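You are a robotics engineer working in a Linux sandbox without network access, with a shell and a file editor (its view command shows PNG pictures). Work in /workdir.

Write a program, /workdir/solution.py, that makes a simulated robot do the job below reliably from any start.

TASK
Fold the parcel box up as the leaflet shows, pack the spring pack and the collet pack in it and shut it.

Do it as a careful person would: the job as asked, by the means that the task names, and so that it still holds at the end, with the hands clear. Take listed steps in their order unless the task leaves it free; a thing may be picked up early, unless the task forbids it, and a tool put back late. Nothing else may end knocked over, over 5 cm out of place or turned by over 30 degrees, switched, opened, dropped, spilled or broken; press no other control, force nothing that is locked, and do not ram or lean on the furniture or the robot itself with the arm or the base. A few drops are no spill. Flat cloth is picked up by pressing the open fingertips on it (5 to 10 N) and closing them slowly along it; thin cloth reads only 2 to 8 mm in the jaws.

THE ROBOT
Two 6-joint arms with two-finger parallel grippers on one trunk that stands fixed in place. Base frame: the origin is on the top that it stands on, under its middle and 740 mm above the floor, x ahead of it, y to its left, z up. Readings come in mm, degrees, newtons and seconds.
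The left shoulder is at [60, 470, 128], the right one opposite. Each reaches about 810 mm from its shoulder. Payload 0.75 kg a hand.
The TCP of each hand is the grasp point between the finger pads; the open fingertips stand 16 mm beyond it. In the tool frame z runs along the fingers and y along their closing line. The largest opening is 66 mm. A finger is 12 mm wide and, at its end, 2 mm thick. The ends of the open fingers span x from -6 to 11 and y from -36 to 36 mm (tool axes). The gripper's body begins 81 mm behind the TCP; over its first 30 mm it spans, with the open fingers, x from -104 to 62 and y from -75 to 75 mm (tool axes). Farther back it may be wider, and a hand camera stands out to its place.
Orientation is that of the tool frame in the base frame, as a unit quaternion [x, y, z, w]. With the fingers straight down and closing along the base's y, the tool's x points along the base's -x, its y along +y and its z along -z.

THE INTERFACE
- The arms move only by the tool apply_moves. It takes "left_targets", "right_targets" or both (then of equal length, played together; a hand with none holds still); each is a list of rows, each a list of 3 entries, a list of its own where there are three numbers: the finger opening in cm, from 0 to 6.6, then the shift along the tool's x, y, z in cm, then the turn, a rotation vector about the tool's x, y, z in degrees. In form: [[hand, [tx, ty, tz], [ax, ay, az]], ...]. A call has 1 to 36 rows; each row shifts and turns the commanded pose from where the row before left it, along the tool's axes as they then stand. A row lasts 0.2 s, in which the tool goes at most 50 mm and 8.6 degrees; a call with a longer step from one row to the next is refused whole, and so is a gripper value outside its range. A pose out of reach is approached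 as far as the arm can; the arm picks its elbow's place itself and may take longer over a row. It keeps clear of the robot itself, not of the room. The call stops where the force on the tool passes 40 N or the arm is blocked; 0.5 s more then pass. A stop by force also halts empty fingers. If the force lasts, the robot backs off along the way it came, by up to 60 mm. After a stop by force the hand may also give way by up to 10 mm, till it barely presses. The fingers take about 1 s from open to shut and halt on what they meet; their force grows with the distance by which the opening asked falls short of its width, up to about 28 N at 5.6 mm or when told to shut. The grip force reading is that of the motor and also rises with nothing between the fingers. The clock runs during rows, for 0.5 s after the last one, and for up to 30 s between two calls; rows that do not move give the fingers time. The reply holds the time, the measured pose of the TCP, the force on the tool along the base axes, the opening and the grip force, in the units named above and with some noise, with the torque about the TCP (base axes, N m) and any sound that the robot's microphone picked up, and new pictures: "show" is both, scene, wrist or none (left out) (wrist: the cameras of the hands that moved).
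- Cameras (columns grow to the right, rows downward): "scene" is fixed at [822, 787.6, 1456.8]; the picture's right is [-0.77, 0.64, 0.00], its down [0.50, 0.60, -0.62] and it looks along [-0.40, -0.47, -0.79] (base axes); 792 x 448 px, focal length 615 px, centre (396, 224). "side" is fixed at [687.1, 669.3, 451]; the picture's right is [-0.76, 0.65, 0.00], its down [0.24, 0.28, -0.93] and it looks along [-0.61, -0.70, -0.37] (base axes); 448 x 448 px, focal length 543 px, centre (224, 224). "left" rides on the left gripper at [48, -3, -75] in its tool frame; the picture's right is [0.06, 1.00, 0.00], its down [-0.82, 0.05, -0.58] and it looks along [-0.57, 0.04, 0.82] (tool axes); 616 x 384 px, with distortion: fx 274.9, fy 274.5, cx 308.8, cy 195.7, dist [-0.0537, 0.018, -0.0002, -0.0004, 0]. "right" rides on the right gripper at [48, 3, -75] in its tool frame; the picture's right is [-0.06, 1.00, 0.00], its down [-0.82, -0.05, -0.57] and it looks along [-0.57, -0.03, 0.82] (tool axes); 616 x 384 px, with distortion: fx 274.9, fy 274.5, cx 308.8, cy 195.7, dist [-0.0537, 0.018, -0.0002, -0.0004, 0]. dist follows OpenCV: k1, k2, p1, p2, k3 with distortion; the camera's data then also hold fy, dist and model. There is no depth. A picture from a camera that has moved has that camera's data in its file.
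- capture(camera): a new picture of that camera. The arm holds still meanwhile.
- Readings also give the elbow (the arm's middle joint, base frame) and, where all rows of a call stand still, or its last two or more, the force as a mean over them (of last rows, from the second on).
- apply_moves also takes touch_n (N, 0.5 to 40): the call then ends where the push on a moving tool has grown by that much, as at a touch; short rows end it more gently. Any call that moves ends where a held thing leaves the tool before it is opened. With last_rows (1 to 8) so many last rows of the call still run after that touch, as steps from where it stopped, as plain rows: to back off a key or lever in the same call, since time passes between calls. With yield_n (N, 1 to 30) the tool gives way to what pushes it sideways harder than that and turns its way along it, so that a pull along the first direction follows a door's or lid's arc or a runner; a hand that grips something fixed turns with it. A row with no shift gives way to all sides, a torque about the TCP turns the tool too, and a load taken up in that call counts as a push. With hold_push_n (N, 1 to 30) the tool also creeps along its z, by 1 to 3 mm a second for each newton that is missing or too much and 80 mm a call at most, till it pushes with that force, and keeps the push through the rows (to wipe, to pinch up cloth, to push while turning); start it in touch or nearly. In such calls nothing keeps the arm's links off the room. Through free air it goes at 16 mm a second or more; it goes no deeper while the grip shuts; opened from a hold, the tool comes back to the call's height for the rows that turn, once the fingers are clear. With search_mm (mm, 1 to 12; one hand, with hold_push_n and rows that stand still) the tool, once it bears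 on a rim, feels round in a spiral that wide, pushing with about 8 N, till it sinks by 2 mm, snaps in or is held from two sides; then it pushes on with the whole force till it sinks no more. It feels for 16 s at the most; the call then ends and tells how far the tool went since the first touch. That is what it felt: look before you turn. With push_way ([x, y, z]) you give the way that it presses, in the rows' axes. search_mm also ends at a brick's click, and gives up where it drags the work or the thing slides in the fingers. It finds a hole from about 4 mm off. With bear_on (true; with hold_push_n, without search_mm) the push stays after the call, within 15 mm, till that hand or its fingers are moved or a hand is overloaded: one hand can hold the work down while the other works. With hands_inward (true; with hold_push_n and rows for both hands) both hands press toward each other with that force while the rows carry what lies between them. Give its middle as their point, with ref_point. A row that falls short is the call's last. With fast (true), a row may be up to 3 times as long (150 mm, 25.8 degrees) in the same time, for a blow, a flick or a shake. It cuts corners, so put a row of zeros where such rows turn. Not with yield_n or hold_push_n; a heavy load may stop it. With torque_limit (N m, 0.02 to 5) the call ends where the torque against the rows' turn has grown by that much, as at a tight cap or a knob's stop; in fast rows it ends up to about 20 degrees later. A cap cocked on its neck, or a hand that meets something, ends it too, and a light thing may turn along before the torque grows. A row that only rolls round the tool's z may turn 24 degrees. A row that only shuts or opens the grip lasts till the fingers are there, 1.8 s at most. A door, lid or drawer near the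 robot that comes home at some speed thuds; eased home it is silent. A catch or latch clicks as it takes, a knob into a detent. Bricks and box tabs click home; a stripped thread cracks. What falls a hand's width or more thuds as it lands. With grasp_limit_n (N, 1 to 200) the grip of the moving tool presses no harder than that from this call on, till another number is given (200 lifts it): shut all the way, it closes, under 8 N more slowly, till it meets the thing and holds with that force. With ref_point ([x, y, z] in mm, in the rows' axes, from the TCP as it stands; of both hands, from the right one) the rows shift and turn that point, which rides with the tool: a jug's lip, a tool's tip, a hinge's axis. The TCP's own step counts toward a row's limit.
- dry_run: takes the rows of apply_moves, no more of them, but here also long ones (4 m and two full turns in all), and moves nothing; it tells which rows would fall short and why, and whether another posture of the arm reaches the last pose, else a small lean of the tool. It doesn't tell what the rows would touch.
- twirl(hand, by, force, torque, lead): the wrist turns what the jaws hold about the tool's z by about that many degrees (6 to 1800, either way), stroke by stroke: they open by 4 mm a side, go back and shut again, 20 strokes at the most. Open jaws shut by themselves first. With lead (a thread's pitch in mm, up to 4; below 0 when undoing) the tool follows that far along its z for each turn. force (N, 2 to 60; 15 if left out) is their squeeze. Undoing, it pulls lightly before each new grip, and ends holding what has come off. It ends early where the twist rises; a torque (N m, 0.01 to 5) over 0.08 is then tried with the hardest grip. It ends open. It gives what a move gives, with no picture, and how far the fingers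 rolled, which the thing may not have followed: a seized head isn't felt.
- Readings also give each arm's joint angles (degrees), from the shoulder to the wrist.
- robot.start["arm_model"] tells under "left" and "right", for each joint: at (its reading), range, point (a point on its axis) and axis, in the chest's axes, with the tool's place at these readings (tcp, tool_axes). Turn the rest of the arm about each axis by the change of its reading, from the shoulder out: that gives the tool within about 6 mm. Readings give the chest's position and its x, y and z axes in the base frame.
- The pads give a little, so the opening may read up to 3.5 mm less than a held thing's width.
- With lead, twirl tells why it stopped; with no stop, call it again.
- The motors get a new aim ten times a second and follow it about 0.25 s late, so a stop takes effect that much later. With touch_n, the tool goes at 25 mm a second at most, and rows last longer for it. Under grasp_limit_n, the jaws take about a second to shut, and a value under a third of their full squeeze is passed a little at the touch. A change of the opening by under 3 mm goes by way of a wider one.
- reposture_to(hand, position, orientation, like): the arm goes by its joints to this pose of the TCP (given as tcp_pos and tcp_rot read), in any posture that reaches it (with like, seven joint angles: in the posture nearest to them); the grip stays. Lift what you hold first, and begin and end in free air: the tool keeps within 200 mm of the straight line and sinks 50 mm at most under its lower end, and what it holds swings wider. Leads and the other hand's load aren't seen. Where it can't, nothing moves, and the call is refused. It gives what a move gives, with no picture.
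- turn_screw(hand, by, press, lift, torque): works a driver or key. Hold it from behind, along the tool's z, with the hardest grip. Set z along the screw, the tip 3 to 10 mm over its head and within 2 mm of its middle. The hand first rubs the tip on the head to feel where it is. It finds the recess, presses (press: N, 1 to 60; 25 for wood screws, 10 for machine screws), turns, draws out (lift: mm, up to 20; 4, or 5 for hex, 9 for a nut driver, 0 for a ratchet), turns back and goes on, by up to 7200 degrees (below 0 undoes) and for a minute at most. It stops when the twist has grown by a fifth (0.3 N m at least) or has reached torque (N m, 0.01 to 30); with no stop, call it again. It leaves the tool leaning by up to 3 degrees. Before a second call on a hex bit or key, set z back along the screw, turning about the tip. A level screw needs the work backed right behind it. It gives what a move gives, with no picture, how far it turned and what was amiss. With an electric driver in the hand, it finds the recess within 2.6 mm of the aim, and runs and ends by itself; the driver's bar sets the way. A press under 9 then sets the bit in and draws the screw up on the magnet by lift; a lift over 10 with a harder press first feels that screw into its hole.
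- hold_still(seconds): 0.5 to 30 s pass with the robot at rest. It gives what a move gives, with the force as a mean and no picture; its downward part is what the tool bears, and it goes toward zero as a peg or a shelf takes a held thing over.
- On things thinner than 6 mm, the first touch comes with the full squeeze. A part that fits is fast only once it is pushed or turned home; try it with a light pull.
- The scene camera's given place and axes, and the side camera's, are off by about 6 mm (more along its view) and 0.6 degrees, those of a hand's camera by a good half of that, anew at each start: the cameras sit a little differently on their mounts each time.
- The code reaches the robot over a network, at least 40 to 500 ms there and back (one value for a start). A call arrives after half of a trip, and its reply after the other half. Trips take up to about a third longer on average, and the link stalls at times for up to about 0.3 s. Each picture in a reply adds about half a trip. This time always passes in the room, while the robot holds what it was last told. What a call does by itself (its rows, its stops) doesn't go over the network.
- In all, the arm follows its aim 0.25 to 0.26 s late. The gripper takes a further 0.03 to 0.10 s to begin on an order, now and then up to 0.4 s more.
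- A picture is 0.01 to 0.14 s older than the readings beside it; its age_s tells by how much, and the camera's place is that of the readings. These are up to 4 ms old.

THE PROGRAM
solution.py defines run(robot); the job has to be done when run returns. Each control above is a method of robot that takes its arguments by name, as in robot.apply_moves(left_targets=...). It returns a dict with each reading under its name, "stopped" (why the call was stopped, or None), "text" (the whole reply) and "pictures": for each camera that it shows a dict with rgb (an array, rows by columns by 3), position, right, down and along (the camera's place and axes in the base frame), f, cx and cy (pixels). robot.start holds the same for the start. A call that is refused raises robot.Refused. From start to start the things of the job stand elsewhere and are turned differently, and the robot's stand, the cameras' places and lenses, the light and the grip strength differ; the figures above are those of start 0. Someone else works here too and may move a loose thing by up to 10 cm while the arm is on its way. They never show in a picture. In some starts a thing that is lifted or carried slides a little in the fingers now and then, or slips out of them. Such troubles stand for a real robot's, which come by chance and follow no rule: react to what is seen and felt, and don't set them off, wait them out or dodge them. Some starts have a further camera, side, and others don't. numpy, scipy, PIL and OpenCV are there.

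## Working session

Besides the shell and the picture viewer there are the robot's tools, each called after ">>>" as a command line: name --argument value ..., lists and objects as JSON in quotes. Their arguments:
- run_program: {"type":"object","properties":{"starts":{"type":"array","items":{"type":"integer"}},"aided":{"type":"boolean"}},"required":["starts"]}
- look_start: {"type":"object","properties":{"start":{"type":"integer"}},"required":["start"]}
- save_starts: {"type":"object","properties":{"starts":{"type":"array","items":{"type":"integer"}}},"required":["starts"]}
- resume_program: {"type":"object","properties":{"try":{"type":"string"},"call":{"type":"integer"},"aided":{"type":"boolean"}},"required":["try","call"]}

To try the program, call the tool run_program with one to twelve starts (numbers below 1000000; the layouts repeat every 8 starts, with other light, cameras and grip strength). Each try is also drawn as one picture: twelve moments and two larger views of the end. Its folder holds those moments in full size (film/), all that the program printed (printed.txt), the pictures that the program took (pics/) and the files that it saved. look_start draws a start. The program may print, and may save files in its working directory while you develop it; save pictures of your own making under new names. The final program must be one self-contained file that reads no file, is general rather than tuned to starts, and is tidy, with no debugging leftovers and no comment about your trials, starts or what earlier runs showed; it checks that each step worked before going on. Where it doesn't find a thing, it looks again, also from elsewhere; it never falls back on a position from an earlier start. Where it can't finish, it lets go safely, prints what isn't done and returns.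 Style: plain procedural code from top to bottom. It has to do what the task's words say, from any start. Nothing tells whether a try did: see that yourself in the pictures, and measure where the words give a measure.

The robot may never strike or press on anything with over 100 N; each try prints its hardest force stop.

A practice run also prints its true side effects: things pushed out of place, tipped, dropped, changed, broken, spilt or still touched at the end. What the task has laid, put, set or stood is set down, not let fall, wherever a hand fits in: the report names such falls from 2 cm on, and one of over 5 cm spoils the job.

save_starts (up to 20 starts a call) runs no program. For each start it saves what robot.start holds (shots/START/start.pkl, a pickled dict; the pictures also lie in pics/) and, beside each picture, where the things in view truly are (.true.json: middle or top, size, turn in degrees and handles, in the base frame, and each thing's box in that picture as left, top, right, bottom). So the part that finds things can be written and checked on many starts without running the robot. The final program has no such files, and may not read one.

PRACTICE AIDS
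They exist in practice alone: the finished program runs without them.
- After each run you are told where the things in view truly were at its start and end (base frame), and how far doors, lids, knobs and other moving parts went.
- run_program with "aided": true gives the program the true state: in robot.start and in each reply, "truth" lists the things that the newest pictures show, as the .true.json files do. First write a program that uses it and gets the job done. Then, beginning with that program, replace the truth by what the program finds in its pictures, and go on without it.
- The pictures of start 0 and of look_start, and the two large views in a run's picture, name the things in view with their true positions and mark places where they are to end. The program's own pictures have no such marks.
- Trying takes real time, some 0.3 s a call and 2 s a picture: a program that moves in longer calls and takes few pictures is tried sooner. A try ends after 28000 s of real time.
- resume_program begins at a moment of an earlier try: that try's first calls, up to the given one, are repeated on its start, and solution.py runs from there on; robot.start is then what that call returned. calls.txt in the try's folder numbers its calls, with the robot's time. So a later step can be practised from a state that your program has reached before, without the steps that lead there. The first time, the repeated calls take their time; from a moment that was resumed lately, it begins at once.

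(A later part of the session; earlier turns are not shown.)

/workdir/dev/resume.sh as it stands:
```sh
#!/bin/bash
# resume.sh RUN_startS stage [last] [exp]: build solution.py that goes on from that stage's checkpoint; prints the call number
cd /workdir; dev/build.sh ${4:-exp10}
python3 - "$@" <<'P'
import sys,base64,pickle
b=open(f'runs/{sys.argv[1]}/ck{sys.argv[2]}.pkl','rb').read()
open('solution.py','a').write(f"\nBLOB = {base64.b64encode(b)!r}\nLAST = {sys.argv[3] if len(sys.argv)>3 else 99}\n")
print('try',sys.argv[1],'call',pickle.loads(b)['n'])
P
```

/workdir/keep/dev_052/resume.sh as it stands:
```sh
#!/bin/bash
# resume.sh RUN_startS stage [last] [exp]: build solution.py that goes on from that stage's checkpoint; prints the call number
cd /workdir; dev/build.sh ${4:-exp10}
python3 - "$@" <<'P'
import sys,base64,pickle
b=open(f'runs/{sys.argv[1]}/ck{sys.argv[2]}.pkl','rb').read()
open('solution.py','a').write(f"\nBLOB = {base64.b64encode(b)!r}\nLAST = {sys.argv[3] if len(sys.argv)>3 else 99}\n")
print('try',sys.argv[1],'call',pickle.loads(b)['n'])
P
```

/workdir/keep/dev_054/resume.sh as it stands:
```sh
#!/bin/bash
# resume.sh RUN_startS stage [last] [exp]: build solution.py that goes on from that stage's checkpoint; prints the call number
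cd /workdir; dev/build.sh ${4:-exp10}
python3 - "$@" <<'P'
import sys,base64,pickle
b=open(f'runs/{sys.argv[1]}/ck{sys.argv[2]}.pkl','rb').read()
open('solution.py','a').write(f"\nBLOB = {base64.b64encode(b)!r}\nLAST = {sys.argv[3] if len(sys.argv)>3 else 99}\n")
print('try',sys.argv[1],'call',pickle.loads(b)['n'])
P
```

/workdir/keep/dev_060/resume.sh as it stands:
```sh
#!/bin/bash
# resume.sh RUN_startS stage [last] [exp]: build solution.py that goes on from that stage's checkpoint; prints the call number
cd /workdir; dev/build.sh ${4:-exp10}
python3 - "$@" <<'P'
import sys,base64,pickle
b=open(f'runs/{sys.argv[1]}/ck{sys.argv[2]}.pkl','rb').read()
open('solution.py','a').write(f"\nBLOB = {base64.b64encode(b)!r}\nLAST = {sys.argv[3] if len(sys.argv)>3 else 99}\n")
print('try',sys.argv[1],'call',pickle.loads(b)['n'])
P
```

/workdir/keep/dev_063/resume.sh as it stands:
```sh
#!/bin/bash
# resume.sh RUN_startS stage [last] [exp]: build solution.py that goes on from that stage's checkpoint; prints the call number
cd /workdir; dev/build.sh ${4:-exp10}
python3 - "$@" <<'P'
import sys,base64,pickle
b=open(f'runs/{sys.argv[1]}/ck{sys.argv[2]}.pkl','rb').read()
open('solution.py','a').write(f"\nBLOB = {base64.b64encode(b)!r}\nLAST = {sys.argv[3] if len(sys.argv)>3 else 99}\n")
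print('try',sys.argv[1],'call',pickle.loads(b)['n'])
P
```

```bash
cd /workdir; cat dev/e_lid.py
```

```text
def tipped(angle):
    """The motion that tips the box onto its front edge."""
    return S['box'] @ turned(np.array([0, 98.1, 0]), [-np.radians(angle), 0, 0]) @ inv(S['box'])


def pinch_front():
    h, pinch = S['F'], front_pinch()
    hover(F=(raised(pinch, 80), 36))
    move({h: [(pinch, 36), (pinch, 0)]}, step=15, rest=3)
    check_grip(h, 5, 13)


def release_front():
    move({S['F']: [(None, 36)]}, rest=3)
    move({S['F']: [(raised(goal(S['F']), 75), None)]})


def slide_box(to):
    """Slide the box by its front wall."""
    pinch_front()
    S['box'] = to
    move({S['F']: [(front_pinch(), 0)]}, step=10, turn=2, rest=2)
    release_front()


def lid_grasp(r=22, **folds):
    return flap_grasp('flap', folds, 0, [-1, 0, 0], r)


def raise_back():
    """Tip the box to lift the lid off the bench, take the lid by its flap, push the ears in and raise the back wall."""
    h, k, pinch = S['F'], S['K'], front_pinch()

    def ears(b, z, lean):
        return tool([0, b, z], -tilted(toward(h), lean), toward(h), (8, 0, 16))

    flat = dict(back=-3, lid=0, flap=0)
    pinch_front()
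    hover(K=(tipped(30) @ lid_grasp(75, **flat), 66))
    move({h: [(tipped(t) @ pinch, 0) for t in range(0, 31, 5)]}, step=8, turn=3, rest=3)
    snap('tipped'); where(h)
    move({k: [(tipped(30) @ lid_grasp(**flat), grip) for grip in (66, 0)]}, rest=4)
    move({h: [(tipped(30 - t) @ pinch, 0) for t in range(0, 31, 5)],
          k: [(tipped(30 - t) @ lid_grasp(back=t / 5 - 3, lid=t / 6, flap=0.7 * t), 0) for t in range(0, 31, 5)]}, step=8, turn=3)
    check_grip(k, 0.8, 6)
    release_front()
    hover(F=(ears(-140, 80, 22), 56))
    move({h: [(ears(-145, 10, 10), 56)]}, free=[h])
    move({h: [(ears(-80, 10, 10), 56)]}, step=8)
    snap('ears')
    move({h: [(ears(-80, 8, 45), 56)]}, free=[h])
    move({h: [(ears(-80, 3, 45), 56), (pressed(h, ears(-80, 3, 45), -20 * UP, (8, 0, 16)), 56)]}, step=8)
    move({k: [(lid_grasp(back=t, lid=min(9, 5 + t / 4), flap=21 - 0.42 * t), 0) for t in np.linspace(3, 92, 15)]}, step=12, turn=3)
    snap('back'); where(k)
    move({k: [(lid_grasp(back=92 - 60 * t, lid=9 - 11 * t, flap=18 * t - 18), 0) for t in np.linspace(0, 1, 8)]}, step=15)
    move({k: [(None, 40)]}, rest=3)
    move({k: [(lid_grasp(70, back=30, lid=0, flap=0), 40), (raised(lid_grasp(70, back=30, lid=0, flap=0), 70), 40)]})
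    move({h: [(ears(-80, 3, 45), 10), (ears(-80, 14, 45), 10)]}, step=8)
    move({h: [(ears(-50, 40, 35), 10), (ears(-20, 90, 20), 10)]})


def crease_wing(s):
    """Pinch one of the lid's wings and bend it over."""
    h, k, name, slant = S['F'], S['K'], ('wing', s), np.radians(29 - 14 * s)

    def grasp(angle, back=0):
        P = panel_pose(name, {**S['folds'], name: angle})
        z = np.array([-s * np.sin(slant), np.cos(slant), 0])
        x = np.array([-s * np.cos(slant), -np.sin(slant), 0])
        return tool(at(P, np.array([s * 108, -292, 1.5]) - back * z), P[:3, :3] @ z, P[:3, :3] @ x, (3, 0, 16))

    hold, start = holding_pose(h, 0, -30, 30), S['folds'][name]
    hover(K=(raised(grasp(start, 40), 70), 50), F=(raised(hold, 90), 0))
    hold_down(h, hold, 20)
    move({k: [(grasp(start, 39), 50)]}, free=[k])
    move({k: [(grasp(start), 50), (grasp(start), 0)]}, step=12, rest=4)
    check_grip(k, 0.8, 6)
    move({k: [(grasp(t), 0) for t in np.linspace(start, 110, 12)]}, turn=6)
    snap('over'); where(k)
    move({k: [(grasp(t), 0) for t in range(105, 59, -10)]}, turn=6)
    move({k: [(None, 30)]}, rest=3)
    move({k: [(grasp(60, 40), 30), (raised(grasp(60, 40), 70), 30)]})
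    lift_off(h, hold)


def crease_flap():
    """Pinch the lid's flap and bend it over."""
    h, k = S['F'], S['K']
    hold = holding_pose(h, 0, -30, 30)
    hover(K=(raised(lid_grasp(58), 80), 50), F=(raised(hold, 90), 0))
    hold_down(h, hold, 20)
    move({k: [(lid_grasp(56), 50)]}, free=[k])
    move({k: [(lid_grasp(), 50), (lid_grasp(), 0)]}, rest=4)
    check_grip(k, 0.8, 6)
    move({k: [(lid_grasp(back=23, lid=3, flap=t), 0) for t in np.linspace(S['folds']['flap'], 120, 13)]}, step=15)
    snap('flap'); where(k)
    move({k: [(lid_grasp(back=23, lid=3, flap=t), 0) for t in range(110, 59, -10)]}, step=15)
    move({k: [(None, 40)]}, rest=3)
    move({k: [(lid_grasp(70, back=23, lid=3, flap=58), 40)]})
    lift_off(h, hold)


# ---- Packing ----

def pack_grasp(P):
    """The grasp from above across a pack that lies at pose P."""
    P = inv(S['box']) @ P
    return tool(P[:3, 3] + 3 * UP, -UP, -P[:3, 0] * np.copysign(1, P[0, 0]), (3, 0, 16))


def at_base(P):
    return np.linalg.norm(from_base(P[:3, 3])) < 122


def leaning_out(spot, lean):
    """The pose that puts the fingertips on this spot, leaning away from the arm's own base."""
    B = inv(S['box'])
    out = B[:3, :3] @ unit(from_base(spot))
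    out = unit([max(out[0], 0.25), out[1], 0])
    return tool(at(B, spot), -tilted(out, lean), -out, (-2, 0, 16))


def over_pack(P, height):
    """The pose and opening from which the front hand's camera looks down on a pack."""
    if at_base(P):
        return leaning_out(P[:3, 3] - from_base(P[:3, 3]) + 135 * unit(from_base(P[:3, 3])) + height * UP, 35), 66
    return raised(pack_grasp(P), height) @ mat([27, 0, 0]), 66


def in_box(P):
    return np.abs(at(inv(S['box']), P[:3, 3])).max() < 80


def see_pack(view, name, P, reach=60):
    """A pack's pose, if the view shows it lying flat near P."""
    clear, P = search_pack(view, name, P[:3, 3], reach, 1.25, 3 * in_box(P))
    packed(name, clear, P)  # DEBUG
    return P if clear > 0.3 else None


def inspect_pack(name, P):
    """Look at a pack's supposed place from right above; give its pose, if it is there, and the view."""
    hover(F=over_pack(P, 115))
    view = glance([S['F']])[0]
    return see_pack(view, name, P), view


def find_pack(name):
    """Seek a pack in the scene picture and from the hands' cameras; give its pose and a close view of it."""
    for spot in (None, (130, 270, 190), (0, 270, 190), (50, 380, 120), (120, 400, 120)):
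        if spot is None:
            go_to_rest()
        else:
            hover(F=over_pack(mat([spot[0], spot[1] * S['box'][1, 1], 0]), spot[2]))
        finds = [search_pack(view, name, S['box'][:3, 3] * [0.8, 3, 0], 420, 2.5, 0) for view in (scene_view(), *glance(HANDS))]
        for clear, P in sorted(finds, key=lambda find: -find[0]):
            if clear > 0.08:
                P, view = inspect_pack(name, P)
                if P is not None:
                    return P, view
    raise Mishap(f'the {name} pack is not to be seen')


def way_clear(name, P, view):
    """The shortest shift of a pack that gives the fingers room: beside the arm's own base, the box's walls and the other pack."""
    other = next(n for n in PACKS if n != name)
    beside = see_pack(view, other, P, 150)
    grid = np.arange(-144, 145, 6)
    shifts = np.stack(np.meshgrid(grid, grid, [0]), -1).reshape(-1, 3)
    shifts = shifts[np.argsort(np.linalg.norm(shifts, axis=1))]

    def room(shifts, tall, low):
        spots = np.array([(x, y, 0) for x in np.linspace(-1, 1, 7) for y in (-1, 0, 1)])
        reach = np.abs(at(inv(S['box']), at(P, spots * tall) + shifts[:, None])[..., :2]).max(2)
        gaps = 88 - reach if in_box(P) else reach - 99
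        if beside is not None:
            near = np.abs(at(inv(beside), at(P, spots * low) + shifts[:, None])[..., :2]) - [PACKS[other][0] / 2, 22.5]
            gaps = np.minimum(gaps, near.max(2))
        return gaps.min(1)

    ends, size = P[:3, 3] + shifts, (PACKS[name][0] / 2, 22.5, 0)
    spare = np.minimum(room(shifts, (25, 52, 0), (14, 37, 0)), np.linalg.norm(from_base(ends), axis=1) - 200)
    passage = np.min([room(shifts * t, size, size) for t in (0.25, 0.5, 0.75, 1)], 0)
    good = (spare > 18) & (passage >= min(passage[0], 5)) & (ends[:, 0] > 15) & (ends[:, 0] < 300)
    return None if spare[0] > 0 else shifts[good.argmax()]


def draw_pack(P, shift):
    """Draw a pack along the bench under two fingertips."""
    h, B, radius = S['F'], inv(S['box']), from_base(P[:3, 3])
    distance = np.linalg.norm(radius)
    spot = P[:3, 3] + np.clip(140 / distance - 1, 0, 0.12) * radius + 18 * UP
    across = B[:3, :3] @ P[:3, 1] * np.copysign(1, P[:3, 1] @ radius)
    press = leaning_out(spot, 25) if distance < 230 else tool(at(B, spot), -UP, -across, (-2, 0, 16))
    hover(F=(raised(press, 95), 30))
    hold_down(h, press, 9)
    move({h: [(pressed(h, mat(1.04 * shift) @ press, -9 * UP), 30)]}, step=10, rest=2)
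    lift_off(h, mat(shift) @ press)


def draw_from_base(name, P):
    """Draw a pack away from the arm's own base by the corner that sticks out, pressing as far in as the arm lets the fingertips go."""
    def distance(p):
        return np.linalg.norm(from_base(p))

    h, middle = S['F'], P[:3, 3] + 18 * UP
    corner = max((at(P, [x * (PACKS[name][0] / 2 - 3), y * 19.5, 18]) for x in (1, -1) for y in (1, -1)), key=distance)
    for spot in np.linspace(middle, corner, 40):
        press = leaning_out(spot, 35)
        if distance(at(fk(S[h], solve(h, press) - S[h]['off'])[0], [0, 0, 16])) > np.clip(distance(corner) - 12, 112, 122):
            break
    else:
        raise Mishap(f"the {name} pack lies out of reach, under the arm's base")
    shift = 60 * unit(from_base(spot))
    print('   corner', distance(corner), distance(spot), spot)  # DEBUG
    hover(F=(press @ mat([0, 0, -90]), 0))
    move({h: [(press @ mat([0, 0, -14]), 0)]}, free=[h])
    move({h: [(press, 0), (pressed(h, press, -5 * UP), 0)]}, step=4, rest=2)
    where(h, (-2, 0, 16))
    move({h: [(pressed(h, mat(shift) @ press, -5 * UP), 0)]}, step=5, rest=2)
    where(h, (-2, 0, 16))
    lift_off(h, mat(shift) @ press)


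def carry_pack(name, P):
    """Take a pack up and set it down in the free half of the box; give its place there."""
    h = S['F']
    move({h: [over_pack(P, 25)]}, free=[h])
    P, before = see_pack(glance([h])[0], name, P), P
    if P is None or apart(P, before)[0] > 6:
        raise Mishap(f'the {name} pack has moved')
    taken = any(at(inv(S['box']), Q[:3, 3])[1] < 0 for Q in S['packed'].values())
    place = mat(at(S['box'], [0, 33 if taken else -33, 3]), frame(UP, S['box'][:3, 0]))
    grasp, put = pack_grasp(P), pack_grasp(place)
    move({h: [(raised(grasp, 22), 60)]}, step=10)
    move({h: [(grasp, 60)]}, step=5, touch_n=22)
    move({h: [(None, 0)]}, rest=3)
    where(h)
    check_grip(h, 40, 48)
    gate = put if in_box(P) else tool([0, 135, 6], -UP, [-1, 0, 0], (3, 0, 16))
    fault(h, grasp, gate, put)  # DEBUG
    move({h: [(raised(T, 75), 0) for T in (grasp, gate, put)]})
    check_grip(h, 40, 48)
    move({h: [(raised(put, 26), 0)]}, free=[h])
    move({h: [(put, 0)]}, step=5)
    check_grip(h, 40, 48)
    move({h: [(None, 54)]}, rest=3)
    move({h: [(raised(put, 85), 54)]})
    return place


def put_pack(name):
    """Make room for the fingers round a pack and carry it into the box; give its place there."""
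    for _ in range(5):
        P, view = find_pack(name)
        shift = way_clear(name, P, view)
        if shift is not None and in_box(P):
            return P
        if at_base(P):
            draw_from_base(name, P)
        elif shift is None or not shift.any():
            return carry_pack(name, P)
        else:
            draw_pack(P, shift)
        look([S['folds']])
    raise Mishap(f'the {name} pack does not come clear')


def fill_box(*names):
    """Put in each of these packs that is not yet there, and see that all of them lie flat in the box."""
    for name in names:
        if name not in S['packed']:
            S['packed'][name] = put_pack(name)
    for name in names[::-1]:
        P = inspect_pack(name, S['packed'].pop(name))[0]
        if P is None or not in_box(P):
            raise Mishap(f'the {name} pack does not lie in its place')
        S['packed'][name] = P


# ---- Shutting the lid ----

def lid_frame(back, lid):
    """The lid's frame: origin in the middle of its crease, y along it toward the flap, z out of its outer face."""
    return panel_pose('lid', dict(back=back, lid=lid)) @ mat([0, -149.5, 1.5], np.diag([1.0, -1, -1]))


def tuck_wings():
    """Raise the lid, squeeze its wings together and lower them in between the side walls."""
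    h, k = S['F'], S['K']

    def lid_at(angle):
        back = min(90, angle - np.interp(angle, [30, 115], [7, 28])) if angle < 118 else 90
        return lid_frame(back, angle - back)

    def corner(angle, a, off=0, force=0):
        L = lid_at(angle)
        slant, dive = np.radians([np.interp(angle, [30, 115, 150], [66, 20, -10]), np.interp(angle, [30, 80], [8, 27])])
        line, out = np.array([np.cos(dive), 0, -np.sin(dive)]), np.array([np.sin(dive), 0, np.cos(dive)])
        z = -np.cos(slant) * out - np.sin(slant) * np.array([0, 1, 0])
        x = np.cross(z, line)
        middle = np.array([a, 148, off + 1.5]) + line * [-33, 33, 33]
        T = tool(at(L, middle), L[:3, :3] @ z, L[:3, :3] @ x * -np.sign(x[1]), (3, 0, 16))
        return (pressed(k, T, [-force, 0, 0]) if force else T), 66

    def finger(angle, a, force=0):
        T = tool(at(lid_at(angle), [-a, 142, -28]), [0.47, -0.62, -0.62], [0, 1, -1], (3, 0, 16))
        return (pressed(h, T, [force, 0, 0]) if force else T), 0

    under, pinch = corner(30, 125, 25)[0], front_pinch()
    tip = np.clip((34 - S['folds']['back'] - S['folds']['lid']) / 2, 0, 12)
    pinch_front()
    hover(K=(raised(under @ mat([0, 0, -70]), 165), 66))
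    move({h: [(tipped(tip) @ pinch, 0)]}, turn=3)
    move({k: [(under @ mat([0, 0, -70]), 66), (under, 66)]})
    snap('under'); where(k)
    move({h: [(pinch, 0)], k: [corner(30, 125)]}, step=8, turn=3)
    move({k: [corner(t, 125) for t in np.linspace(35, 115, 15)]}, step=15, turn=4)
    snap('raised'); where(k)
    release_front()
    hover(F=(finger(115, 135)[0] @ mat([0, 0, -60]), 0))
    move({h: [finger(115, 122)]}, free=[h])
    move({h: [finger(115, 108), finger(115, 84, 5)], k: [corner(115, 108), corner(115, 82, 0, 5)]}, step=6, rest=2)
    snap('squeezed'); where(h); where(k)
    angles = np.linspace(115, 152, 10)
    move({h: [finger(t, 84, 5) for t in angles], k: [corner(t, 82, 0, 5) for t in angles]}, step=8, turn=3)
    snap('lowered'); where(h); where(k)
    move({h: [finger(152, 90), finger(152, 115)], k: [corner(152, 90), corner(152, 100)]}, step=8)
    move({h: [(raised(goal(h), 90), None)], k: [(raised(goal(k), 50), None)]})


def tuck_flap():
    """Bend the flap in behind the front wall, with the other hand behind the box, and press the lid home."""
    h, k = S['F'], S['K']

    def astride(angle, l, off=0, force=0):
        L = lid_frame(90, angle)
        T, gap = two_tips(at(L, [0, l, off - 17])[1:], at(L, [0, 160, off + 1.5])[1:], -30, 1)
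        return (pressed(h, T, [0, -force, 0]) if force else T), min(66, gap + 1)

    def behind(b, force=0, up=0):
        T = tool([-30, b, 44 + up], -tilted(toward(k), 40), toward(k), (-2, 0, 16))
        return (pressed(k, T, [0, force, 0]) if force else T), 50

    angle = S['folds']['lid'] + S['folds']['back'] - 90
    hover(F=astride(angle, 208, 60), K=behind(-130, 0, 70))
    move({h: [astride(angle, 208), astride(68, 208)]}, step=10)
    move({k: [behind(-115), behind(-99)]}, step=12)
    move({h: [astride(70, 197), astride(70, 179, 0, 8)], k: [behind(-98), behind(-98, 8)]}, step=4, rest=4)
    snap('flap'); where(h); where(k)
    move({h: [astride(t, 179, 0, 8) for t in (76, 82)]}, step=4, rest=2)
    snap('lid82'); where(h)
    move({h: [astride(82, 185), astride(82, 208)], k: [behind(-98), behind(-99)]}, step=4, rest=3)
    T, gap = astride(90, 208)
    move({h: [(T, gap), (pressed(h, T, -10 * UP), gap)]}, step=5, rest=2)
    snap('home'); where(h)
    move({h: [(T, gap), astride(90, 208, 15), astride(90, 208, 90)], k: [behind(-100), behind(-120), behind(-130, 0, 90)]})
```

```bash
cd /workdir; cat dev/h_head.py dev/a_core.py dev/b_card.py
```

```text
"""Fold a parcel box from its flat blank, pack the spring pack and the collet pack in it, and shut it.

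Lengths are in mm. Steps are planned in the box's own frame (see plan_frame). The hand on the side of the
front wall is called F, the hand on the side of the lid K. S holds what is known of the arms and the box.
"""
import re

import cv2
import numpy as np
from scipy.optimize import least_squares
from scipy.spatial.transform import Rotation as Rot

HANDS = ('left', 'right')
J6 = [0, 1, 3, 4, 5, 6]  # the joints that move, out of the seven that are read
UP = np.array([0, 0, 1.0])
HULL = [(0, 0, 16), (62, 0, -81), (-110, 0, -92), (0, 75, -81), (0, -75, -81)]  # the gripper's outmost points
STIFFNESS = [140, 260, 450, 60, 180, 20]  # of the joints, in N m per radian
S = {}


class Mishap(Exception):
    """A step went wrong and has to be tried again."""


class Stuck(Exception):
    """A step keeps going wrong."""


# ---- Poses ----

def unit(v):
    v = np.asarray(v, float)
    return v / np.linalg.norm(v)


def rotm(v):
    return cv2.Rodrigues(np.asarray(v, float))[0]


def rotv(R):
    return Rot.from_matrix(R).as_rotvec()


def mat(p, R=None):
    """The pose with this place and rotation."""
    T = np.eye(4)
    T[:3, 3] = p
    if R is not None:
        T[:3, :3] = R
    return T


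def inv(T):
    return mat(-T[:3, :3].T @ T[:3, 3], T[:3, :3].T)


def at(T, p):
    """These points, carried by the pose T."""
    return np.asarray(p, float) @ T[:3, :3].T + T[:3, 3]


def turned(point, turn):
    """The motion that turns about this point by this rotation vector."""
    R = rotm(turn)
    return mat(point - R @ point, R)


def frame(z, x):
    """The rotation with this z axis and an x axis as near to x as may be."""
    z = unit(z)
    x = unit(np.asarray(x, float) - z * np.dot(x, z))
    return np.column_stack([x, np.cross(z, x), z])


def ortho(R):
    u, _, v = np.linalg.svd(R)
    return u @ v


def blend(A, B, s):
    """The pose a fraction s of the way from A to B."""
    return mat(A[:3, 3] + s * (B[:3, 3] - A[:3, 3]), A[:3, :3] @ rotm(s * rotv(A[:3, :3].T @ B[:3, :3])))


def apart(A, B):
    """How far two poses are apart, in mm and in degrees."""
    return np.linalg.norm(A[:3, 3] - B[:3, 3]), np.degrees(np.linalg.norm(rotv(A[:3, :3].T @ B[:3, :3])))


def cross(a, b):
    return np.stack([a[..., 1] * b[..., 2] - a[..., 2] * b[..., 1], a[..., 2] * b[..., 0] - a[..., 0] * b[..., 2],
                     a[..., 0] * b[..., 1] - a[..., 1] * b[..., 0]], -1)


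# ---- The arms ----

def fk(A, q):
    """The tool's pose, and each joint's place and axis, at these joint angles."""
    R, t = np.eye(3), np.zeros(3)
    pts, axs = np.zeros((6, 3)), np.zeros((6, 3))
    for i in range(6):
        pts[i], axs[i] = R @ A['pt'][i] + t, R @ A['ax'][i]
        Q = rotm(axs[i] * (q[i] - A['at'][i]))
        R, t = Q @ R, Q @ (t - pts[i]) + pts[i]
    return mat(t, R) @ A['T'], pts, axs


def jac(T, pts, axs):
    return np.vstack([cross(axs, T[:3, 3] - pts).T, axs.T])


def ik(A, T, q):
    """Joint angles near q for a pose, and by how much they miss it."""
    q = np.array(q, float)
    W = np.array([1, 1, 1, 200, 200, 200.])
    for _ in range(50):
        F, pts, axs = fk(A, q)
        e = np.r_[T[:3, 3] - F[:3, 3], rotv(T[:3, :3] @ F[:3, :3].T)] * W
        if np.abs(e).max() < 0.02:
            break
        J = jac(F, pts, axs) * W[:, None]
        d = np.linalg.solve(J.T @ J + 10 * np.eye(6), J.T @ e)
        q = np.clip(q + d * min(1, 0.4 / np.abs(d).max()), *A['lim'].T)
    return q, np.abs(e).max()


def read_pose(r, h):
    return mat(r[h + '_tcp_pos'], Rot.from_quat(r[h + '_tcp_rot']).as_matrix())


def read_q(r, h):
    """An arm's joint angles, refined by the reading of its tool's pose."""
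    return ik({**S[h], 'lim': S[h]['lim'] + [-1, 1]}, S[h]['stand'] @ read_pose(r, h), np.radians(np.array(r[h + '_joint angles'])[J6]))[0]


def true_pose(h):
    """Where a hand truly is, with the errors of its joints' readings taken out."""
    return fk(S[h], S[h]['q'] + S[h]['off'])[0]


def goal(h):
    """Where a hand was last sent."""
    return fk(S[h], S[h]['goal'])[0]


def begin(robot):
    """Set up the arms' models from the robot's first readings."""
    r = robot.start
    S.update(robot=robot, last=r, clicks=0, packed={}, folds=dict.fromkeys(PANELS, 0.0))
    for h in HANDS:
        m = r['arm_model'][h]
        o = np.array([0, 0, r['chest position'][2]], float)
        S[h] = dict(at=np.radians(np.array(m['at'])[J6]), lim=np.radians(np.array(m['range'])[J6]),
                    pt=np.array(m['point'])[J6] + o, ax=np.array([unit(m['axis'][i]) for i in J6]),
                    T=mat(np.array(m['tcp']) + o, ortho(np.array(m['tool_axes']).T)),
                    off=np.zeros(6), stand=np.eye(4), grip=66.0, servo=np.array([0.18, 0.10, 0.2, 0.42]), way=np.zeros(6))
        S[h]['cov'] = np.diag(np.r_[np.zeros(6), 0.04, 0.03, 0.2, 0.1] ** 2)
        S[h]['q'] = read_q(r, h)
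        S[h]['mount'] = inv(read_pose(r, h)) @ given_pose(r['pictures'][h])
        resync(h)


def lag_terms(A, q, way):
    """How far each joint rests from its aim: a fixed part, and a part linear in the servo figures (radians)."""
    _, pts, _ = fk(A, q)
    r = np.linalg.norm((pts - pts[1])[:, :2], axis=1) * np.sign((pts - pts[1])[:, :2] @ (pts[4] - pts[1])[:2])
    load = (7.2 * r[2] + 3.3 * r[3] + 2.8 * r[4] + 7.1 * r[5]) / 1000
    L = np.zeros((6, 4))
    L[1, :2] = load, -way[1] * (load + 4.5)
    L[2, 2:] = 1, -way[2]
    return np.radians(-way * [0.14, 0, 0, 0.16, 0.27, 0.15]), np.radians(L)


def lag(A, q, way):
    fixed, L = lag_terms(A, q, way)
    return fixed + L @ A['servo']


def resync(h):
    """Take a hand's present place as its aim, as the robot does after a stop."""
    A = S[h]
    A['way'] = np.zeros(6)
    A['goal'] = A['q'] + A['off']
    A['cmd'] = fk(A, A['q'] - lag(A, A['q'], A['way']))[0]
    doubt(h)


def doubt(h):
    """Take the robot's hidden aim for this hand to be only roughly known."""
    A, X = S[h], np.eye(6)
    X[:3, 3:] = cross(np.eye(3), -A['cmd'][:3, 3]).T
    A['cov'][:6, :], A['cov'][:, :6] = 0, 0
    A['cov'][:6, :6] = X @ np.diag(np.array([4, 4, 7, 0.012, 0.012, 0.012]) ** 2) @ X.T


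def learn(h):
    """After a free move, refine the estimate of the robot's hidden aim and of the joints' friction."""
    A = S[h]
    qc, _ = ik(A, A['cmd'], A['q'])
    F, pts, axs = fk(A, qc)
    X = np.eye(6)
    X[:3, 3:] = cross(np.eye(3), F[:3, 3]).T
    fixed, L = lag_terms(A, A['q'], A['way'])
    H = np.hstack([np.linalg.pinv(jac(F, pts, axs)) @ X, L])
    y = A['q'] - qc - fixed - L @ A['servo']
    sd = np.radians([0.1, 0.2, 0.18, 0.2, 0.2, 0.25]) + np.radians([.1, .8, .3, .1, .2, .1]) * (1 - np.abs(A['way']))
    C = H @ A['cov'] @ H.T
    sd *= np.maximum(1, np.abs(y) / np.sqrt(np.diag(C) + sd ** 2) / 1.5)
    K = A['cov'] @ H.T @ np.linalg.inv(C + np.diag(sd ** 2))
    x = K @ y
    A['cov'] = A['cov'] - K @ H @ A['cov']
    A['cmd'] = mat(x[:3], rotm(x[3:6])) @ A['cmd']
    A['servo'] = A['servo'] + x[6:]


def note(r):
    """Take in a reply of the robot's."""
    S['last'] = r
    S['clicks'] += r['text'].count('click')
    for h in HANDS:
        S[h]['q'] = read_q(r, h)
    record(r)  # DEBUG


def play(tracks, rest=1, free=(), **options):
    """Run joint tracks {hand: [(q, grip), ...]} of equal length, with the joints' lag made up for."""
    rows, steps = {h: [] for h in tracks}, []
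    for i in range(len(next(iter(tracks.values())))):
        aims = {}
        for h, track in tracks.items():
            A, (q, grip) = S[h], track[i]
            A['way'] = np.clip(A['way'] + (q - A['goal']) / np.radians(0.15), -1, 1)
            A['goal'], A['grip'] = q, grip
            aims[h] = fk(A, q - A['off'] - lag(A, q, A['way']))[0]
        n = 1 + int(max(max(d / 49, a / 8.4) for d, a in (apart(S[h]['cmd'], aims[h]) for h in tracks)))
        steps += [i] * n
        for h in tracks:
            start = S[h]['cmd']
            rows[h] += [row_to(h, blend(start, aims[h], k / n)) for k in range(1, n + 1)]
    for h in tracks:
        rows[h] += [row_to(h, S[h]['cmd'])] * rest
    for i in range(0, len(steps) + rest, 36):
        extra = options if i + 36 >= len(steps) + rest else {}
        try:
            r = S['robot'].apply_moves(**{h + '_targets': rows[h][i:i + 36] for h in tracks}, **extra)
        except S['robot'].Refused as refusal:
            r = {**S['last'], 'stopped': None, 'text': f'out of reach: {refusal}'}
        note(r)
        if r['stopped'] or 'out of reach' in r['text']:
            print(' STOP', r['stopped'], [l for l in r['text'].split('\n') if 'out of reach' in l])  # DEBUG
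            whole = {h: tracks.get(h) or [(S[h]['goal'], S[h]['grip'])] * (steps[-1] + 1 if steps else 1) for h in HANDS}
            for h in HANDS if r['stopped'] else tracks:
                resync(h)
            slip = re.search(r'row (\d+) \((left|right) hand\): the held thing left', r['stopped'] or '')
            done = steps[min(i + int(slip[1]), len(steps) - 1)] if slip and steps else 0
            if not slip or whole[slip[2]][done][1] == 0:
                raise Mishap(r['stopped'] or 'a pose was out of reach')
            # Card that slides along half-open fingers is reported as lost, but the move may go on.
            return play({h: track[done:] for h, track in whole.items()}, rest, **options)
    for h in free:
        learn(h)


def row_to(h, aim):
    """The row that brings a hand's commanded pose to this aim."""
    D, S[h]['cmd'] = inv(S[h]['cmd']) @ aim, aim
    return [float(S[h]['grip']) / 10, (D[:3, 3] / 10).tolist(), np.degrees(rotv(D[:3, :3])).tolist()]


def move(paths, step=25, turn=5, joints=False, **options):
    """Move through the waypoints {hand: [(pose, grip), ...]}, straight or by the joints."""
    tracks = {h: [] for h in paths}
    now = {h: (S[h]['goal'], S[h]['grip']) for h in paths}
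    for i in range(max(len(p) for p in paths.values())):
        legs, n = {}, 1
        for h, path in paths.items():
            T, grip = path[min(i, len(path) - 1)]
            start = fk(S[h], now[h][0])[0]
            T = start if T is None else T
            d, a = apart(start, T)
            q = None
            if joints:
                q = solve(h, T)
                a = max(a, np.degrees(np.abs(q - now[h][0]).max()) * 0.7)
            legs[h] = start, T, q, now[h][1] if grip is None else grip
            n = max(n, int(np.ceil(d / step)), int(np.ceil(a / turn)))
        for h, (start, T, end, grip) in legs.items():
            q = q0 = now[h][0]
            for k in range(1, n + 1):
                if joints:
                    q = q0 + (end - q0) * k / n
                else:
                    q, miss = ik(S[h], blend(start, T, k / n), q)
                    if miss > 3:
                        raise Mishap(f'the {h} hand cannot reach its place')
                tracks[h].append((q, grip))
            now[h] = q, grip
    play(tracks, **options)


def solve(h, T):
    """Joint angles for a pose, in the elbow-up posture with the wrist bent down."""
    A = S[h]
    best = None
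    wrist = at(T, [0, 0, -200])[:2] - A['pt'][1][:2]
    side = 1 if h == 'right' else -1
    for roll in (0, 1.8, -1.8):
        q, miss = ik(A, T, [side * np.arctan2(wrist[1], wrist[0]), 0.3, 1.4, 0, 1.2, roll])
        cost = miss + 5 * (q[4] < 0) + 0.1 * abs(q[3])
        if best is None or cost < best[0]:
            best = cost, q, miss
        if cost < 0.3:
            break
    if best[2] > 3:
        raise Mishap(f'the {h} hand cannot reach its place')
    return best[1]


def plan_frame(x, y, yaw):
    """The box's own frame: a away from the mast, b toward the front wall, z up; mirrored if the front is on the right."""
    front = np.array([np.sin(yaw), -np.cos(yaw), 0])
    out = np.array([front[1], -front[0], 0]) * np.sign(front[1])
    return mat([x, y, 0], np.column_stack([out, front, [0, 0, 1]]))


def tool(p, z, x, tip=(0, 0, 16)):
    """The tool pose that puts its point tip at p, with its axes z and x; all in the box's frame."""
    B = S['box']
    R = frame(B[:3, :3] @ np.asarray(z, float), B[:3, :3] @ np.asarray(x, float))
    tip = np.array(tip, float) * [1, np.linalg.det(B[:3, :3]), 1]
    return mat(at(B, p) - R @ tip, R)


def pressed(h, T, force, tip=(0, 0, 16)):
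    """The aim that makes a hand which is stopped at pose T push with this force (N, in the box's frame)."""
    q = solve(h, T)
    F, pts, axs = fk(S[h], q)
    arms = cross(axs, at(F, np.array(tip) * [1, np.linalg.det(S['box'][:3, :3]), 1]) - pts) / 1000
    return fk(S[h], q + arms @ (S['box'][:3, :3] @ np.asarray(force, float)) / STIFFNESS)[0]


# ---- The blank ----

def both(half):
    """An outline made of this half and its mirror image."""
    return half + [(-a, b) for a, b in half[::-1]]


def make_panels():
    """Each panel of the flat blank: its parent, a point on its crease, the way out from there, and its outline."""
    panels = dict(
        base=(None, (0, 0), (0, 1), both([(91.2, -96.6), (91.2, 96.6)])),
        front=('base', (0, 96.6), (0, 1), both([(92.4, 96.6), (92.4, 149.6)])),
        top=('front', (0, 149.6), (0, 1), both([(88.8, 149.6), (88.8, 156.5)])),
        inner=('top', (0, 156.5), (0, 1), both([(88.8, 156.5), (86, 208), (66, 208), (66, 210.9), (35, 210.9), (35, 208)])),
        back=('base', (0, -96.6), (0, -1), both([(91.3, -149.5), (91.3, -96.6)])),
        lid=('back', (0, -149.5), (0, -1), both([(87, -332.6), (87, -149.5)])),
        flap=('lid', (0, -332.6), (0, -1), both([(70, -376.6), (82, -332.6)])))
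    side = [(91.2, -93.1), (144.3, -93.1), (144.3, 93.1), (91.2, 93.1)]
    wing = [(87, 155), (100, 158.5), (116.4, 175.7), (131.7, 204), (131.7, 308), (87, 325)]
    ear = [(94.7, 93.1), (142.4, 93.1), (142.4, 133), (132.8, 152.5), (94.7, 152.5)]
    for s in (1, -1):
        panels['side', s] = 'base', (91.2 * s, 0), (s, 0), [(s * a, b) for a, b in side]
        panels['wing', s] = 'lid', (87 * s, 0), (s, 0), [(s * a, -b) for a, b in wing]
        for e in (1, -1):
            panels['ear', s, e] = ('side', s), (0, 93.1 * e), (0, e), [(s * a, e * b) for a, b in ear]
    return panels


PANELS = make_panels()
PACKS = dict(spring=(110, 2, 0), collet=(75, 0, 2))  # length, strongest and weakest colour channel; each is 45 wide and 18 high


def panel_pose(name, folds):
    """Where a panel of the flat blank goes, in the box's frame, with the creases at these angles (degrees)."""
    parent, point, out, _ = PANELS[name]
    if parent is None:
        return np.eye(4)
    p = np.array([*point, 1.5])
    R = rotm(np.array([out[1], -out[0], 0]) * np.radians(folds[name]))
    return panel_pose(parent, folds) @ mat(p - R @ p, R)
```

```bash
cd /workdir; cat dev/f_main.py dev/g_run.py dev/dbg.py dev/exp10.py dev/t_tuck.py
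```

```text
# ---- The job ----

def glance(hands):
    """Fresh views from these hands' cameras."""
    play({h: [] for h in hands}, show='wrist')
    return [make_view(S['last']['pictures'][h], camera_pose(h, S[h]['q']), *S[h]['traits']) for h in hands]


def scene_view():
    r = S['robot'].capture(camera='scene')
    record(r)  # DEBUG
    picture = r['pictures']['scene']
    return make_view(picture, given_pose(picture), *camera_traits([picture]))


def go_to_rest(height=0):
    hover(**{role: (raised(rest_pose(S[role]), height), 66) for role in 'FK'})


def let_go():
    """Take the load off the hands, open them and draw them clear."""
    def ease(h):
        return true_pose(h), S[h]['grip']

    def release(h):
        width = S['last'][h + '_grip_width']
        return None, min(66, width + 14) if S[h]['grip'] < width - 0.8 else S[h]['grip']

    def back_off(h):
        return goal(h) @ mat([0, 0, -35]), None

    def rise(h):
        return raised(goal(h), np.clip(160 - at(goal(h), HULL)[:, 2].min(), 0, 150)), None

    for aim in (ease, release, back_off, rise):
        for h in HANDS:
            try:
                move({h: [aim(h)]}, step=10, rest=3)
            except Mishap as mishap:
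                print(f'While letting go: {mishap}.')


def survey():
    """Find the blank, and learn from views of it where each hand truly is."""
    view = scene_view()
    finds = [search_box([view], plan_frame(210, 0, yaw), S['folds'], 150, range(-30, 31, 3), 10) for yaw in (0, np.pi)]
    _, box = max(finds, key=lambda find: find[0])
    shots = []
    for q in np.radians(SURVEY):
        n = 1 + int(max(np.degrees(np.abs(q - S[h]['goal']).max()) for h in HANDS) / 7)
        play({h: [(p, 66) for p in np.linspace(S[h]['goal'], q, n + 1)[1:]] for h in HANDS}, rest=2, free=HANDS, show='wrist')
        shots += [(h, S[h]['q'], S['last']['pictures'][h]) for h in HANDS]
    for h in HANDS:
        S[h]['traits'] = camera_traits([picture for hand, _, picture in shots if hand == h])
    arms, box, agreeing = calibrate(shots, box)
    if agreeing < 5:
        raise Mishap('the views of the flat blank do not agree')
    for h in HANDS:
        correct_arm(h, *arms[h])
    S['box'], (S['F'], S['K']) = box, HANDS if box[1, 1] > 0 else HANDS[::-1]
    calibrated(agreeing)  # DEBUG


def look(guesses, creases=()):
    """Find the box and measure these creases; if it is not where it was, seek it in the scene picture and look from higher up."""
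    expected = guesses[0], S['box']  # DEBUG
    for height in (0, 60, 110):
        attempt('drawing the hands back', go_to_rest, height)
        fit, box, folds = locate(glance(HANDS), S['box'], guesses, creases)
        looked(creases, fit, box, folds, expected)  # DEBUG
        if fit > SURE - 0.12:
            S['box'], S['folds'] = box, folds
            return
        S['box'], creases = search_box([scene_view()], S['box'], folds, 150, range(-30, 31, 3), 8)[1], PANELS
    raise Stuck('the box cannot be made out')


def attempt(what, step, *args):
    """Run a step; if it goes wrong, let go and say so."""
    try:
        step(*args)
        return True
    except Mishap as mishap:
        print(f'Trouble with {what}: {mishap}.')
        trace()  # DEBUG
        let_go()
        return False


def bring_to(nearest, farthest, b):
    """Have the box square to the robot, so far ahead of the mast and b toward the front hand, where both hands have room."""
    side, margin = np.sign(S['box'][1, 1]), min(14, (farthest - nearest) / 2)
    for _ in range(4):
        x = S['box'][0, 3]
        place = plan_frame(np.clip(x, nearest + margin, farthest - margin), b * side, np.pi * (side > 0))
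        if nearest <= x <= farthest and abs(S['box'][1, 3] - b * side) < 9 and apart(place, S['box'])[1] < 3:
            return
        attempt('sliding the box', slide_box if S['folds']['front'] > 75 else slide_blank, place)
        look([S['folds']])


def secure(what, place, outcome, step, *args):
    """Repeat a step till it has worked. The outcome gives the usual and the least angle of each crease that it bends."""
    for _ in range(5):
        if place:
            bring_to(*place)
        guesses = [{**S['folds'], **{name: usual for name, (usual, _) in outcome.items()}}, S['folds']]
        smooth = attempt(what, step, *args)
        look(guesses[::1 if smooth else -1] if outcome else guesses[:1], outcome)
        if (smooth or outcome) and all(S['folds'][name] >= least for name, (_, least) in outcome.items()):
            return
    raise Stuck(f'{what} keeps going wrong')


# Joint angles from which the hands' cameras survey the flat blank.
SURVEY = [[-21, -24, 144, 57, 90, 50], [23, 3, 115, 33, 87, -85], [46, 16, 81, 15, 86, -128],
          [108, 1, 124, -50, 75, -54], [114, -7, 128, -53, 71, 24], [63, -8, 118, 30, 55, 72], [55, -11, 111, 6, 72, -36]]


def stages():
    """The job's steps: what each does, where the box has to be for it, its outcome, and its function."""
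    middle, forward, ways = (206, 218, -20), (220, 232, 66), (1, -1)
    open_lid = {'back': (25, 12), 'lid': (0, -9)}
    latched = {'front': (90, 80), 'top': (84, 0), 'inner': (95, 0),
               **{name: (89, 0) for s in ways for name in (('side', s), ('ear', s, 1))}}
    return [('the far side wall', (160, 197, -25), {('side', 1): (66, 55)}, fold_side, 1),
            ('the near side wall', (219, 231, -32), {('side', -1): (66, 55)}, fold_side, -1),
            *[('an ear', middle, {('ear', s, e): (71, 55)}, fold_ear, s, e) for e in ways for s in (-1, 1)],
            ('the crease of the inner wall', middle, {'front': (1, -9), 'top': (61, 45)}, crease_top),
            ('the front wall', middle, {'front': (48, 38), 'top': (50, 35)}, raise_front),
            ('the inner wall', middle, latched, roll_front),
            ('the tabs', None, {}, lock_tabs),
            ('the back wall', forward, {**open_lid, 'flap': (0, -9), **{('ear', s, -1): (82, 0) for s in ways}}, raise_back),
            *[('a wing', forward, {**open_lid, ('wing', s): (56, 40)}, crease_wing, s) for s in ways],
            ('the flap', forward, {**open_lid, 'flap': (60, 40)}, crease_flap),
            ('packing the spring pack', None, {}, fill_box, 'spring'),
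            ('packing the collet pack', None, {}, fill_box, 'spring', 'collet'),
            ('tucking the wings in', forward, {'back': (90, 75), 'lid': (59, 40), **{('wing', s): (87, 0) for s in ways}}, tuck_wings),
            ('shutting the lid', None, {'lid': (91, 84), 'flap': (89, 75)}, tuck_flap)]


def run(robot):
    begin(robot)
    steps = stages()
    try:
        if not any(attempt('the survey', survey) for _ in range(3)):
            raise Stuck('the flat blank cannot be made out')
        look([S['folds']])
        while steps:
            secure(*steps[0])
            steps.pop(0)
        print('The box is folded, packed and shut.')
    except (Stuck, Mishap, np.linalg.LinAlgError) as trouble:
        let_go()
        print(f'Giving up, as {trouble}. Not done: ' + ', '.join(dict.fromkeys(step[0] for step in steps)) + '.')


import pickle, sys
np.set_printoptions(suppress=True, linewidth=200, precision=1)
SHOWN, LOG, DBG = {}, [], dict(G=np.eye(4), truth=False, snaps=True)


def print(*a):
    import builtins
    with open('story.txt', 'a') as f:
        builtins.print(*a, file=f)
    if DBG.get('mock') or not str(a[0]).startswith((' ', '[', '--', 'calib')):
        builtins.print(*a)


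def slim(r):
    pics = {c: {**p, 'rgb': cv2.imencode('.jpg', np.asarray(p['rgb'])[:, :, ::-1], [cv2.IMWRITE_JPEG_QUALITY, 97 if c != 'scene' else 85, cv2.IMWRITE_JPEG_SAMPLING_FACTOR, 0x111111])[1]} for c, p in (r.get('pictures') or {}).items()}
    return {**r, 'pictures': pics}


def record(r, tag=''):
    if not DBG.get('mock'):
        LOG.append(dict(r=slim(r), tag=tag, box=S.get('box', np.eye(4)), folds=dict(S['folds']), **{h: dict(q=S[h]['q'], goal=S[h]['goal'], cam=camera_pose(h, S[h]['q']) if 'mount' in S[h] else None, gain=S[h].get('traits', [None])[0], true=true_pose(h), aim=goal(h)) for h in HANDS}))


def dump():
    pickle.dump(dict(log=LOG, start=slim(S['robot'].start), G=DBG['G']), open('log.pkl', 'wb'))


def key_of(n, mirror):
    w = n.replace('parcel box ', '').split()
    s = (1 if w[0] == 'left' else -1) * mirror
    if w[0] in ('left', 'right'):
        return ('side', s) if w[1] == 'side' else ('wing', s) if w[-1] == 'wing' else ('ear', s, 1 if w[1] == 'front' else -1)
    return {'front wall': 'front', 'wall top': 'top', 'inner wall': 'inner', 'back wall': 'back', 'lid': 'lid', 'lid flap': 'flap'}.get(' '.join(w))


def short(k):
    return k if isinstance(k, str) else k[0][0] + ''.join('+' if x > 0 else '-' for x in k[1:])


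def true_state(r):
    things = {t['name']: t for t in r.get('truth') or []}
    P, Q = [], []
    for n, p in (('', (0, 0)), (' left side', (-91.2, 0)), (' right side', (91.2, 0)), (' front wall', (0, -96.6)), (' back wall', (0, 96.6))):
        t = things.get('parcel box' + n)
        if t:
            P.append(p); Q.append(t['pivot' if n else 'centre'][:2])
    B = None
    if len(P) > 1:
        P, Q = np.array(P) @ [1, 1j], np.array(Q) @ [1, 1j]
        yaw = np.angle(((Q - Q.mean()) * np.conj(P - P.mean())).sum())
        c = Q.mean() - P.mean() * np.exp(1j * yaw)
        B = DBG['G'] @ plan_frame(c.real, c.imag, yaw)
    mirror = round(np.linalg.det((S['box'] if B is None else B)[:3, :3]))
    return B, {key_of(n, mirror): t['now'] for n, t in things.items() if 'now' in t and n.startswith('parcel box ')}, things


def box_err(B, T):
    D = inv(T) @ B
    return np.r_[D[:2, 3], np.degrees(np.arctan2(D[1, 0], D[0, 0]))]


def changes(folds):
    new = {k: v for k, v in folds.items() if abs(v - SHOWN.get(k, 0)) > 2.5}
    SHOWN.update(new)
    return sorted(f'{short(k)}={v:.0f}' for k, v in new.items())


def snap(tag='', cam='scene'):
    if DBG.get('mock') or not DBG['snaps']:
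        return
    r = S['robot'].capture(camera=cam)
    record(r, tag)
    B, folds, things = true_state(r)
    tilt = things.get('parcel box', {}).get('tilt')
    print(f"  [{len(LOG)}] {tag}", '' if B is None else box_err(B, S['box']), f'tilt{tilt}' if tilt else '', *changes(folds), *[l for l in S['last']['text'].split('\n') if 'heard' in l.lower()])


def calibrated(n):
    B = true_state(S['last'])[0]
    if B is not None:
        DBG['G'] = S['box'] @ inv(B)
    print('calibrated', n, S['box'][:2, 3], *[np.degrees(S[h]['off']) for h in HANDS])


def mock_folds(**k):
    if DBG.get('mock'):
        S['folds'].update(k)


def looked(creases, q, box, fit, expected):
    B, folds, things = true_state(S['last'])
    LOG[-1].update(tag='look', creases=list(creases), expected=expected)
    print(f"[{len(LOG)}] t={S['last']['t']:.0f} look q{q:.2f}", box[:2, 3], f'moved{box_err(box, expected[1])}' if B is None else f"err{box_err(box, B)} moved{box_err(B, expected[1])}", *[f"{short(k)}:{fit[k]:.0f}" + (f"/{folds[k]:.0f}" if k in folds else '') for k in creases], '|', *changes(folds))
    if DBG['truth'] and B is not None:
        box[:] = B
        fit.update(folds)


def where(h, tip=(0, 0, 16)):
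    if DBG.get('mock'):
        return
    B = S['box']
    tip = np.array(tip, float) * [1, np.linalg.det(B[:3, :3]), 1]
    g = at(inv(B), at(fk(S[h], S[h]['goal'])[0], tip))
    p = at(inv(B), at(true_pose(h), tip))
    print(f"      {h[0]} at{p} off{p - g} F{np.array(S['last'][h + '_wrist_force']) @ B[:3, :3]} g{S['last'][h + '_grip_width']}")


def packed(name, clear, P):
    t = true_state(S['last'])[2].get(name + ' pack') if not DBG.get('mock') else None
    LOG[-1].update(tag='pack ' + name)
    print(f'  [{len(LOG)}] {name} clear {clear:.2f}', P if P is None else P[:3, 3], P if P is None else round(np.degrees(np.arctan2(P[1, 0], P[0, 0]))), t and (at(DBG['G'], t['centre']), t.get('turn', t.get('yaw')), t.get('tilt')))


def trace():
    import traceback
    print('    in', *[f'{f.name}:{f.lineno}' for f in traceback.extract_tb(sys.exc_info()[2])[1:]])


def edge(tag, h, name, along, width, sign):
    if DBG.get('mock'):
        return
    B, f, things = true_state(S['last'])
    if name not in f:
        return
    out = np.array([*PANELS[name][2], 0.0])
    e, way = on_panel(name, f, along, width, -1)
    n = np.cross(np.cross(out, UP), way)
    p = at(inv(S['box'] if B is None else B) @ true_pose(h), np.array([3, sign * S[h]['grip'] / 2 * np.linalg.det(S['box'][:3, :3]), 16]))
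    F = lambda h: (np.array(S["last"][h + "_wrist_force"]) @ S["box"][:3, :3]).round()
    print(f'  {short(name)} {tag} r{(p - e) @ way:5.1f} n{(p - e) @ n:4.1f} F{F(h)} H{F([k for k in HANDS if k != h][0])}', *[f'{short(k)}={v:.0f}' for k, v in f.items() if abs(v) > 0.6 and (k == name or isinstance(k, str))], '' if B is None else box_err(B, S['box']))


class Counted:
    def __init__(self, robot, n=0):
        self.robot, self.n, self.start, self.Refused = robot, n, robot.start, robot.Refused

    def __getattr__(self, name):
        def call(**k):
            self.n += 1
            return getattr(self.robot, name)(**k)
        return call


def checkpoint(i):
    if not DBG.get('mock'):
        pickle.dump(dict(S={k: v for k, v in S.items() if k not in ('robot', 'last', 'dbg')}, G=DBG['G'], n=S['robot'].n, i=i), open(f'ck{i}.pkl', 'wb'))


def restore(robot, blob):
    import base64
    ck = pickle.loads(base64.b64decode(blob))
    S.update(ck['S'], robot=Counted(robot, ck['n']), last=robot.start)
    DBG['G'] = ck['G']
    S.setdefault('packed', {})
    return ck['i'] + globals().get('SKIP', 0)


def fault(h, grasp, gate, put):
    """Drop the pack on purpose at the next listed b."""
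    if globals().get('DROPS'):
        t = DROPS.pop(0)
        if t is not None:
            move({h: [(raised(T, 75), 0) for T in (grasp, gate, tool([0, t, 6], -UP, [-1, 0, 0], (3, 0, 16)))]})
            move({h: [(None, 52)]}, rest=2)
            move({h: [(None, 0)]}, rest=2)
            check_grip(h, 40, 48)


def tips(tag):
    """Fingertips (a, l, d) in the lid's true frame."""
    if DBG.get('mock'):
        return
    r = S['robot'].capture(camera='scene')
    record(r, tag)
    B, f, things = true_state(r)
    SHOWN.update(f)
    L = inv((S['box'] if B is None else B) @ lid_frame(SHOWN['back'], SHOWN['lid']))
    m = np.linalg.det(S['box'][:3, :3])
    pts = [at(L @ true_pose(h), [3, y * S['last'][h + '_grip_width'] / 2, 16]) * [1, 1, -1] for h, y in ((S['F'], 0), (S['K'], 1), (S['K'], -1))]
    pts[1:] = sorted(pts[1:], key=lambda p: -p[0])
    print(f'  {tag:8s}', '' if B is None else box_err(B, S['box']), f"t{things.get('parcel box', {}).get('tilt')}", *[f'{short(k)}={SHOWN[k]:.0f}' for k in ('back', 'lid', ('wing', 1), ('wing', -1))], *[p.round().astype(int) for p in pts])


def run(robot):
    try:
        if 'BLOB' in globals() and robot.start['t'] > 1:
            first = restore(robot, BLOB)
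        else:
            first = 0
            begin(Counted(robot))
            if not any(attempt('the survey', survey) for _ in range(3)):
                raise Stuck('the flat blank cannot be made out')
            look([S['folds']])
        for i, (what, *step) in list(enumerate(stages()))[first:globals().get('LAST', 99)]:
            if i in globals().get('ONLY', range(99)):
                checkpoint(i)
                print('--', i, what, S['robot'].n)
                secure(what, *step)
        print('DONE')
    except (Stuck, Mishap) as e:
        print('STUCK', e)
    finally:
        dump()
"""t_tuck.py LAYOUT fn: mock clearances of one function from the state before the tuck."""
import sys,os
fn=sys.argv.pop(2)
os.environ['PATCH']=f'''
def run(robot):
    M.begin(robot); survey(); S=M.S; side=np.sign(S['box'][1,1]); S['box']=M.plan_frame(float(os.environ.get('X',226)),float(os.environ.get('B',66))*side,np.pi*(side>0))
    S['folds'].update({{'front':90,'top':84,'inner':95,'back':24,'flap':60,**{{k:89 for k in M.PANELS if k[0] in ('side','ear')}},('wing',1):55,('wing',-1):55}})
    M.go_to_rest(); M.P.update(eval(os.environ.get('QQ','{{}}'))) if hasattr(M,'P') else 0; M.{fn}(); M.go_to_rest()
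M.run=run
'''
exec(open('dev/mock.py').read())
```

```bash
cd /workdir; dev/resume.sh 064_start69 16 99 exp20
```

```text
try 064_start69 call 353
```

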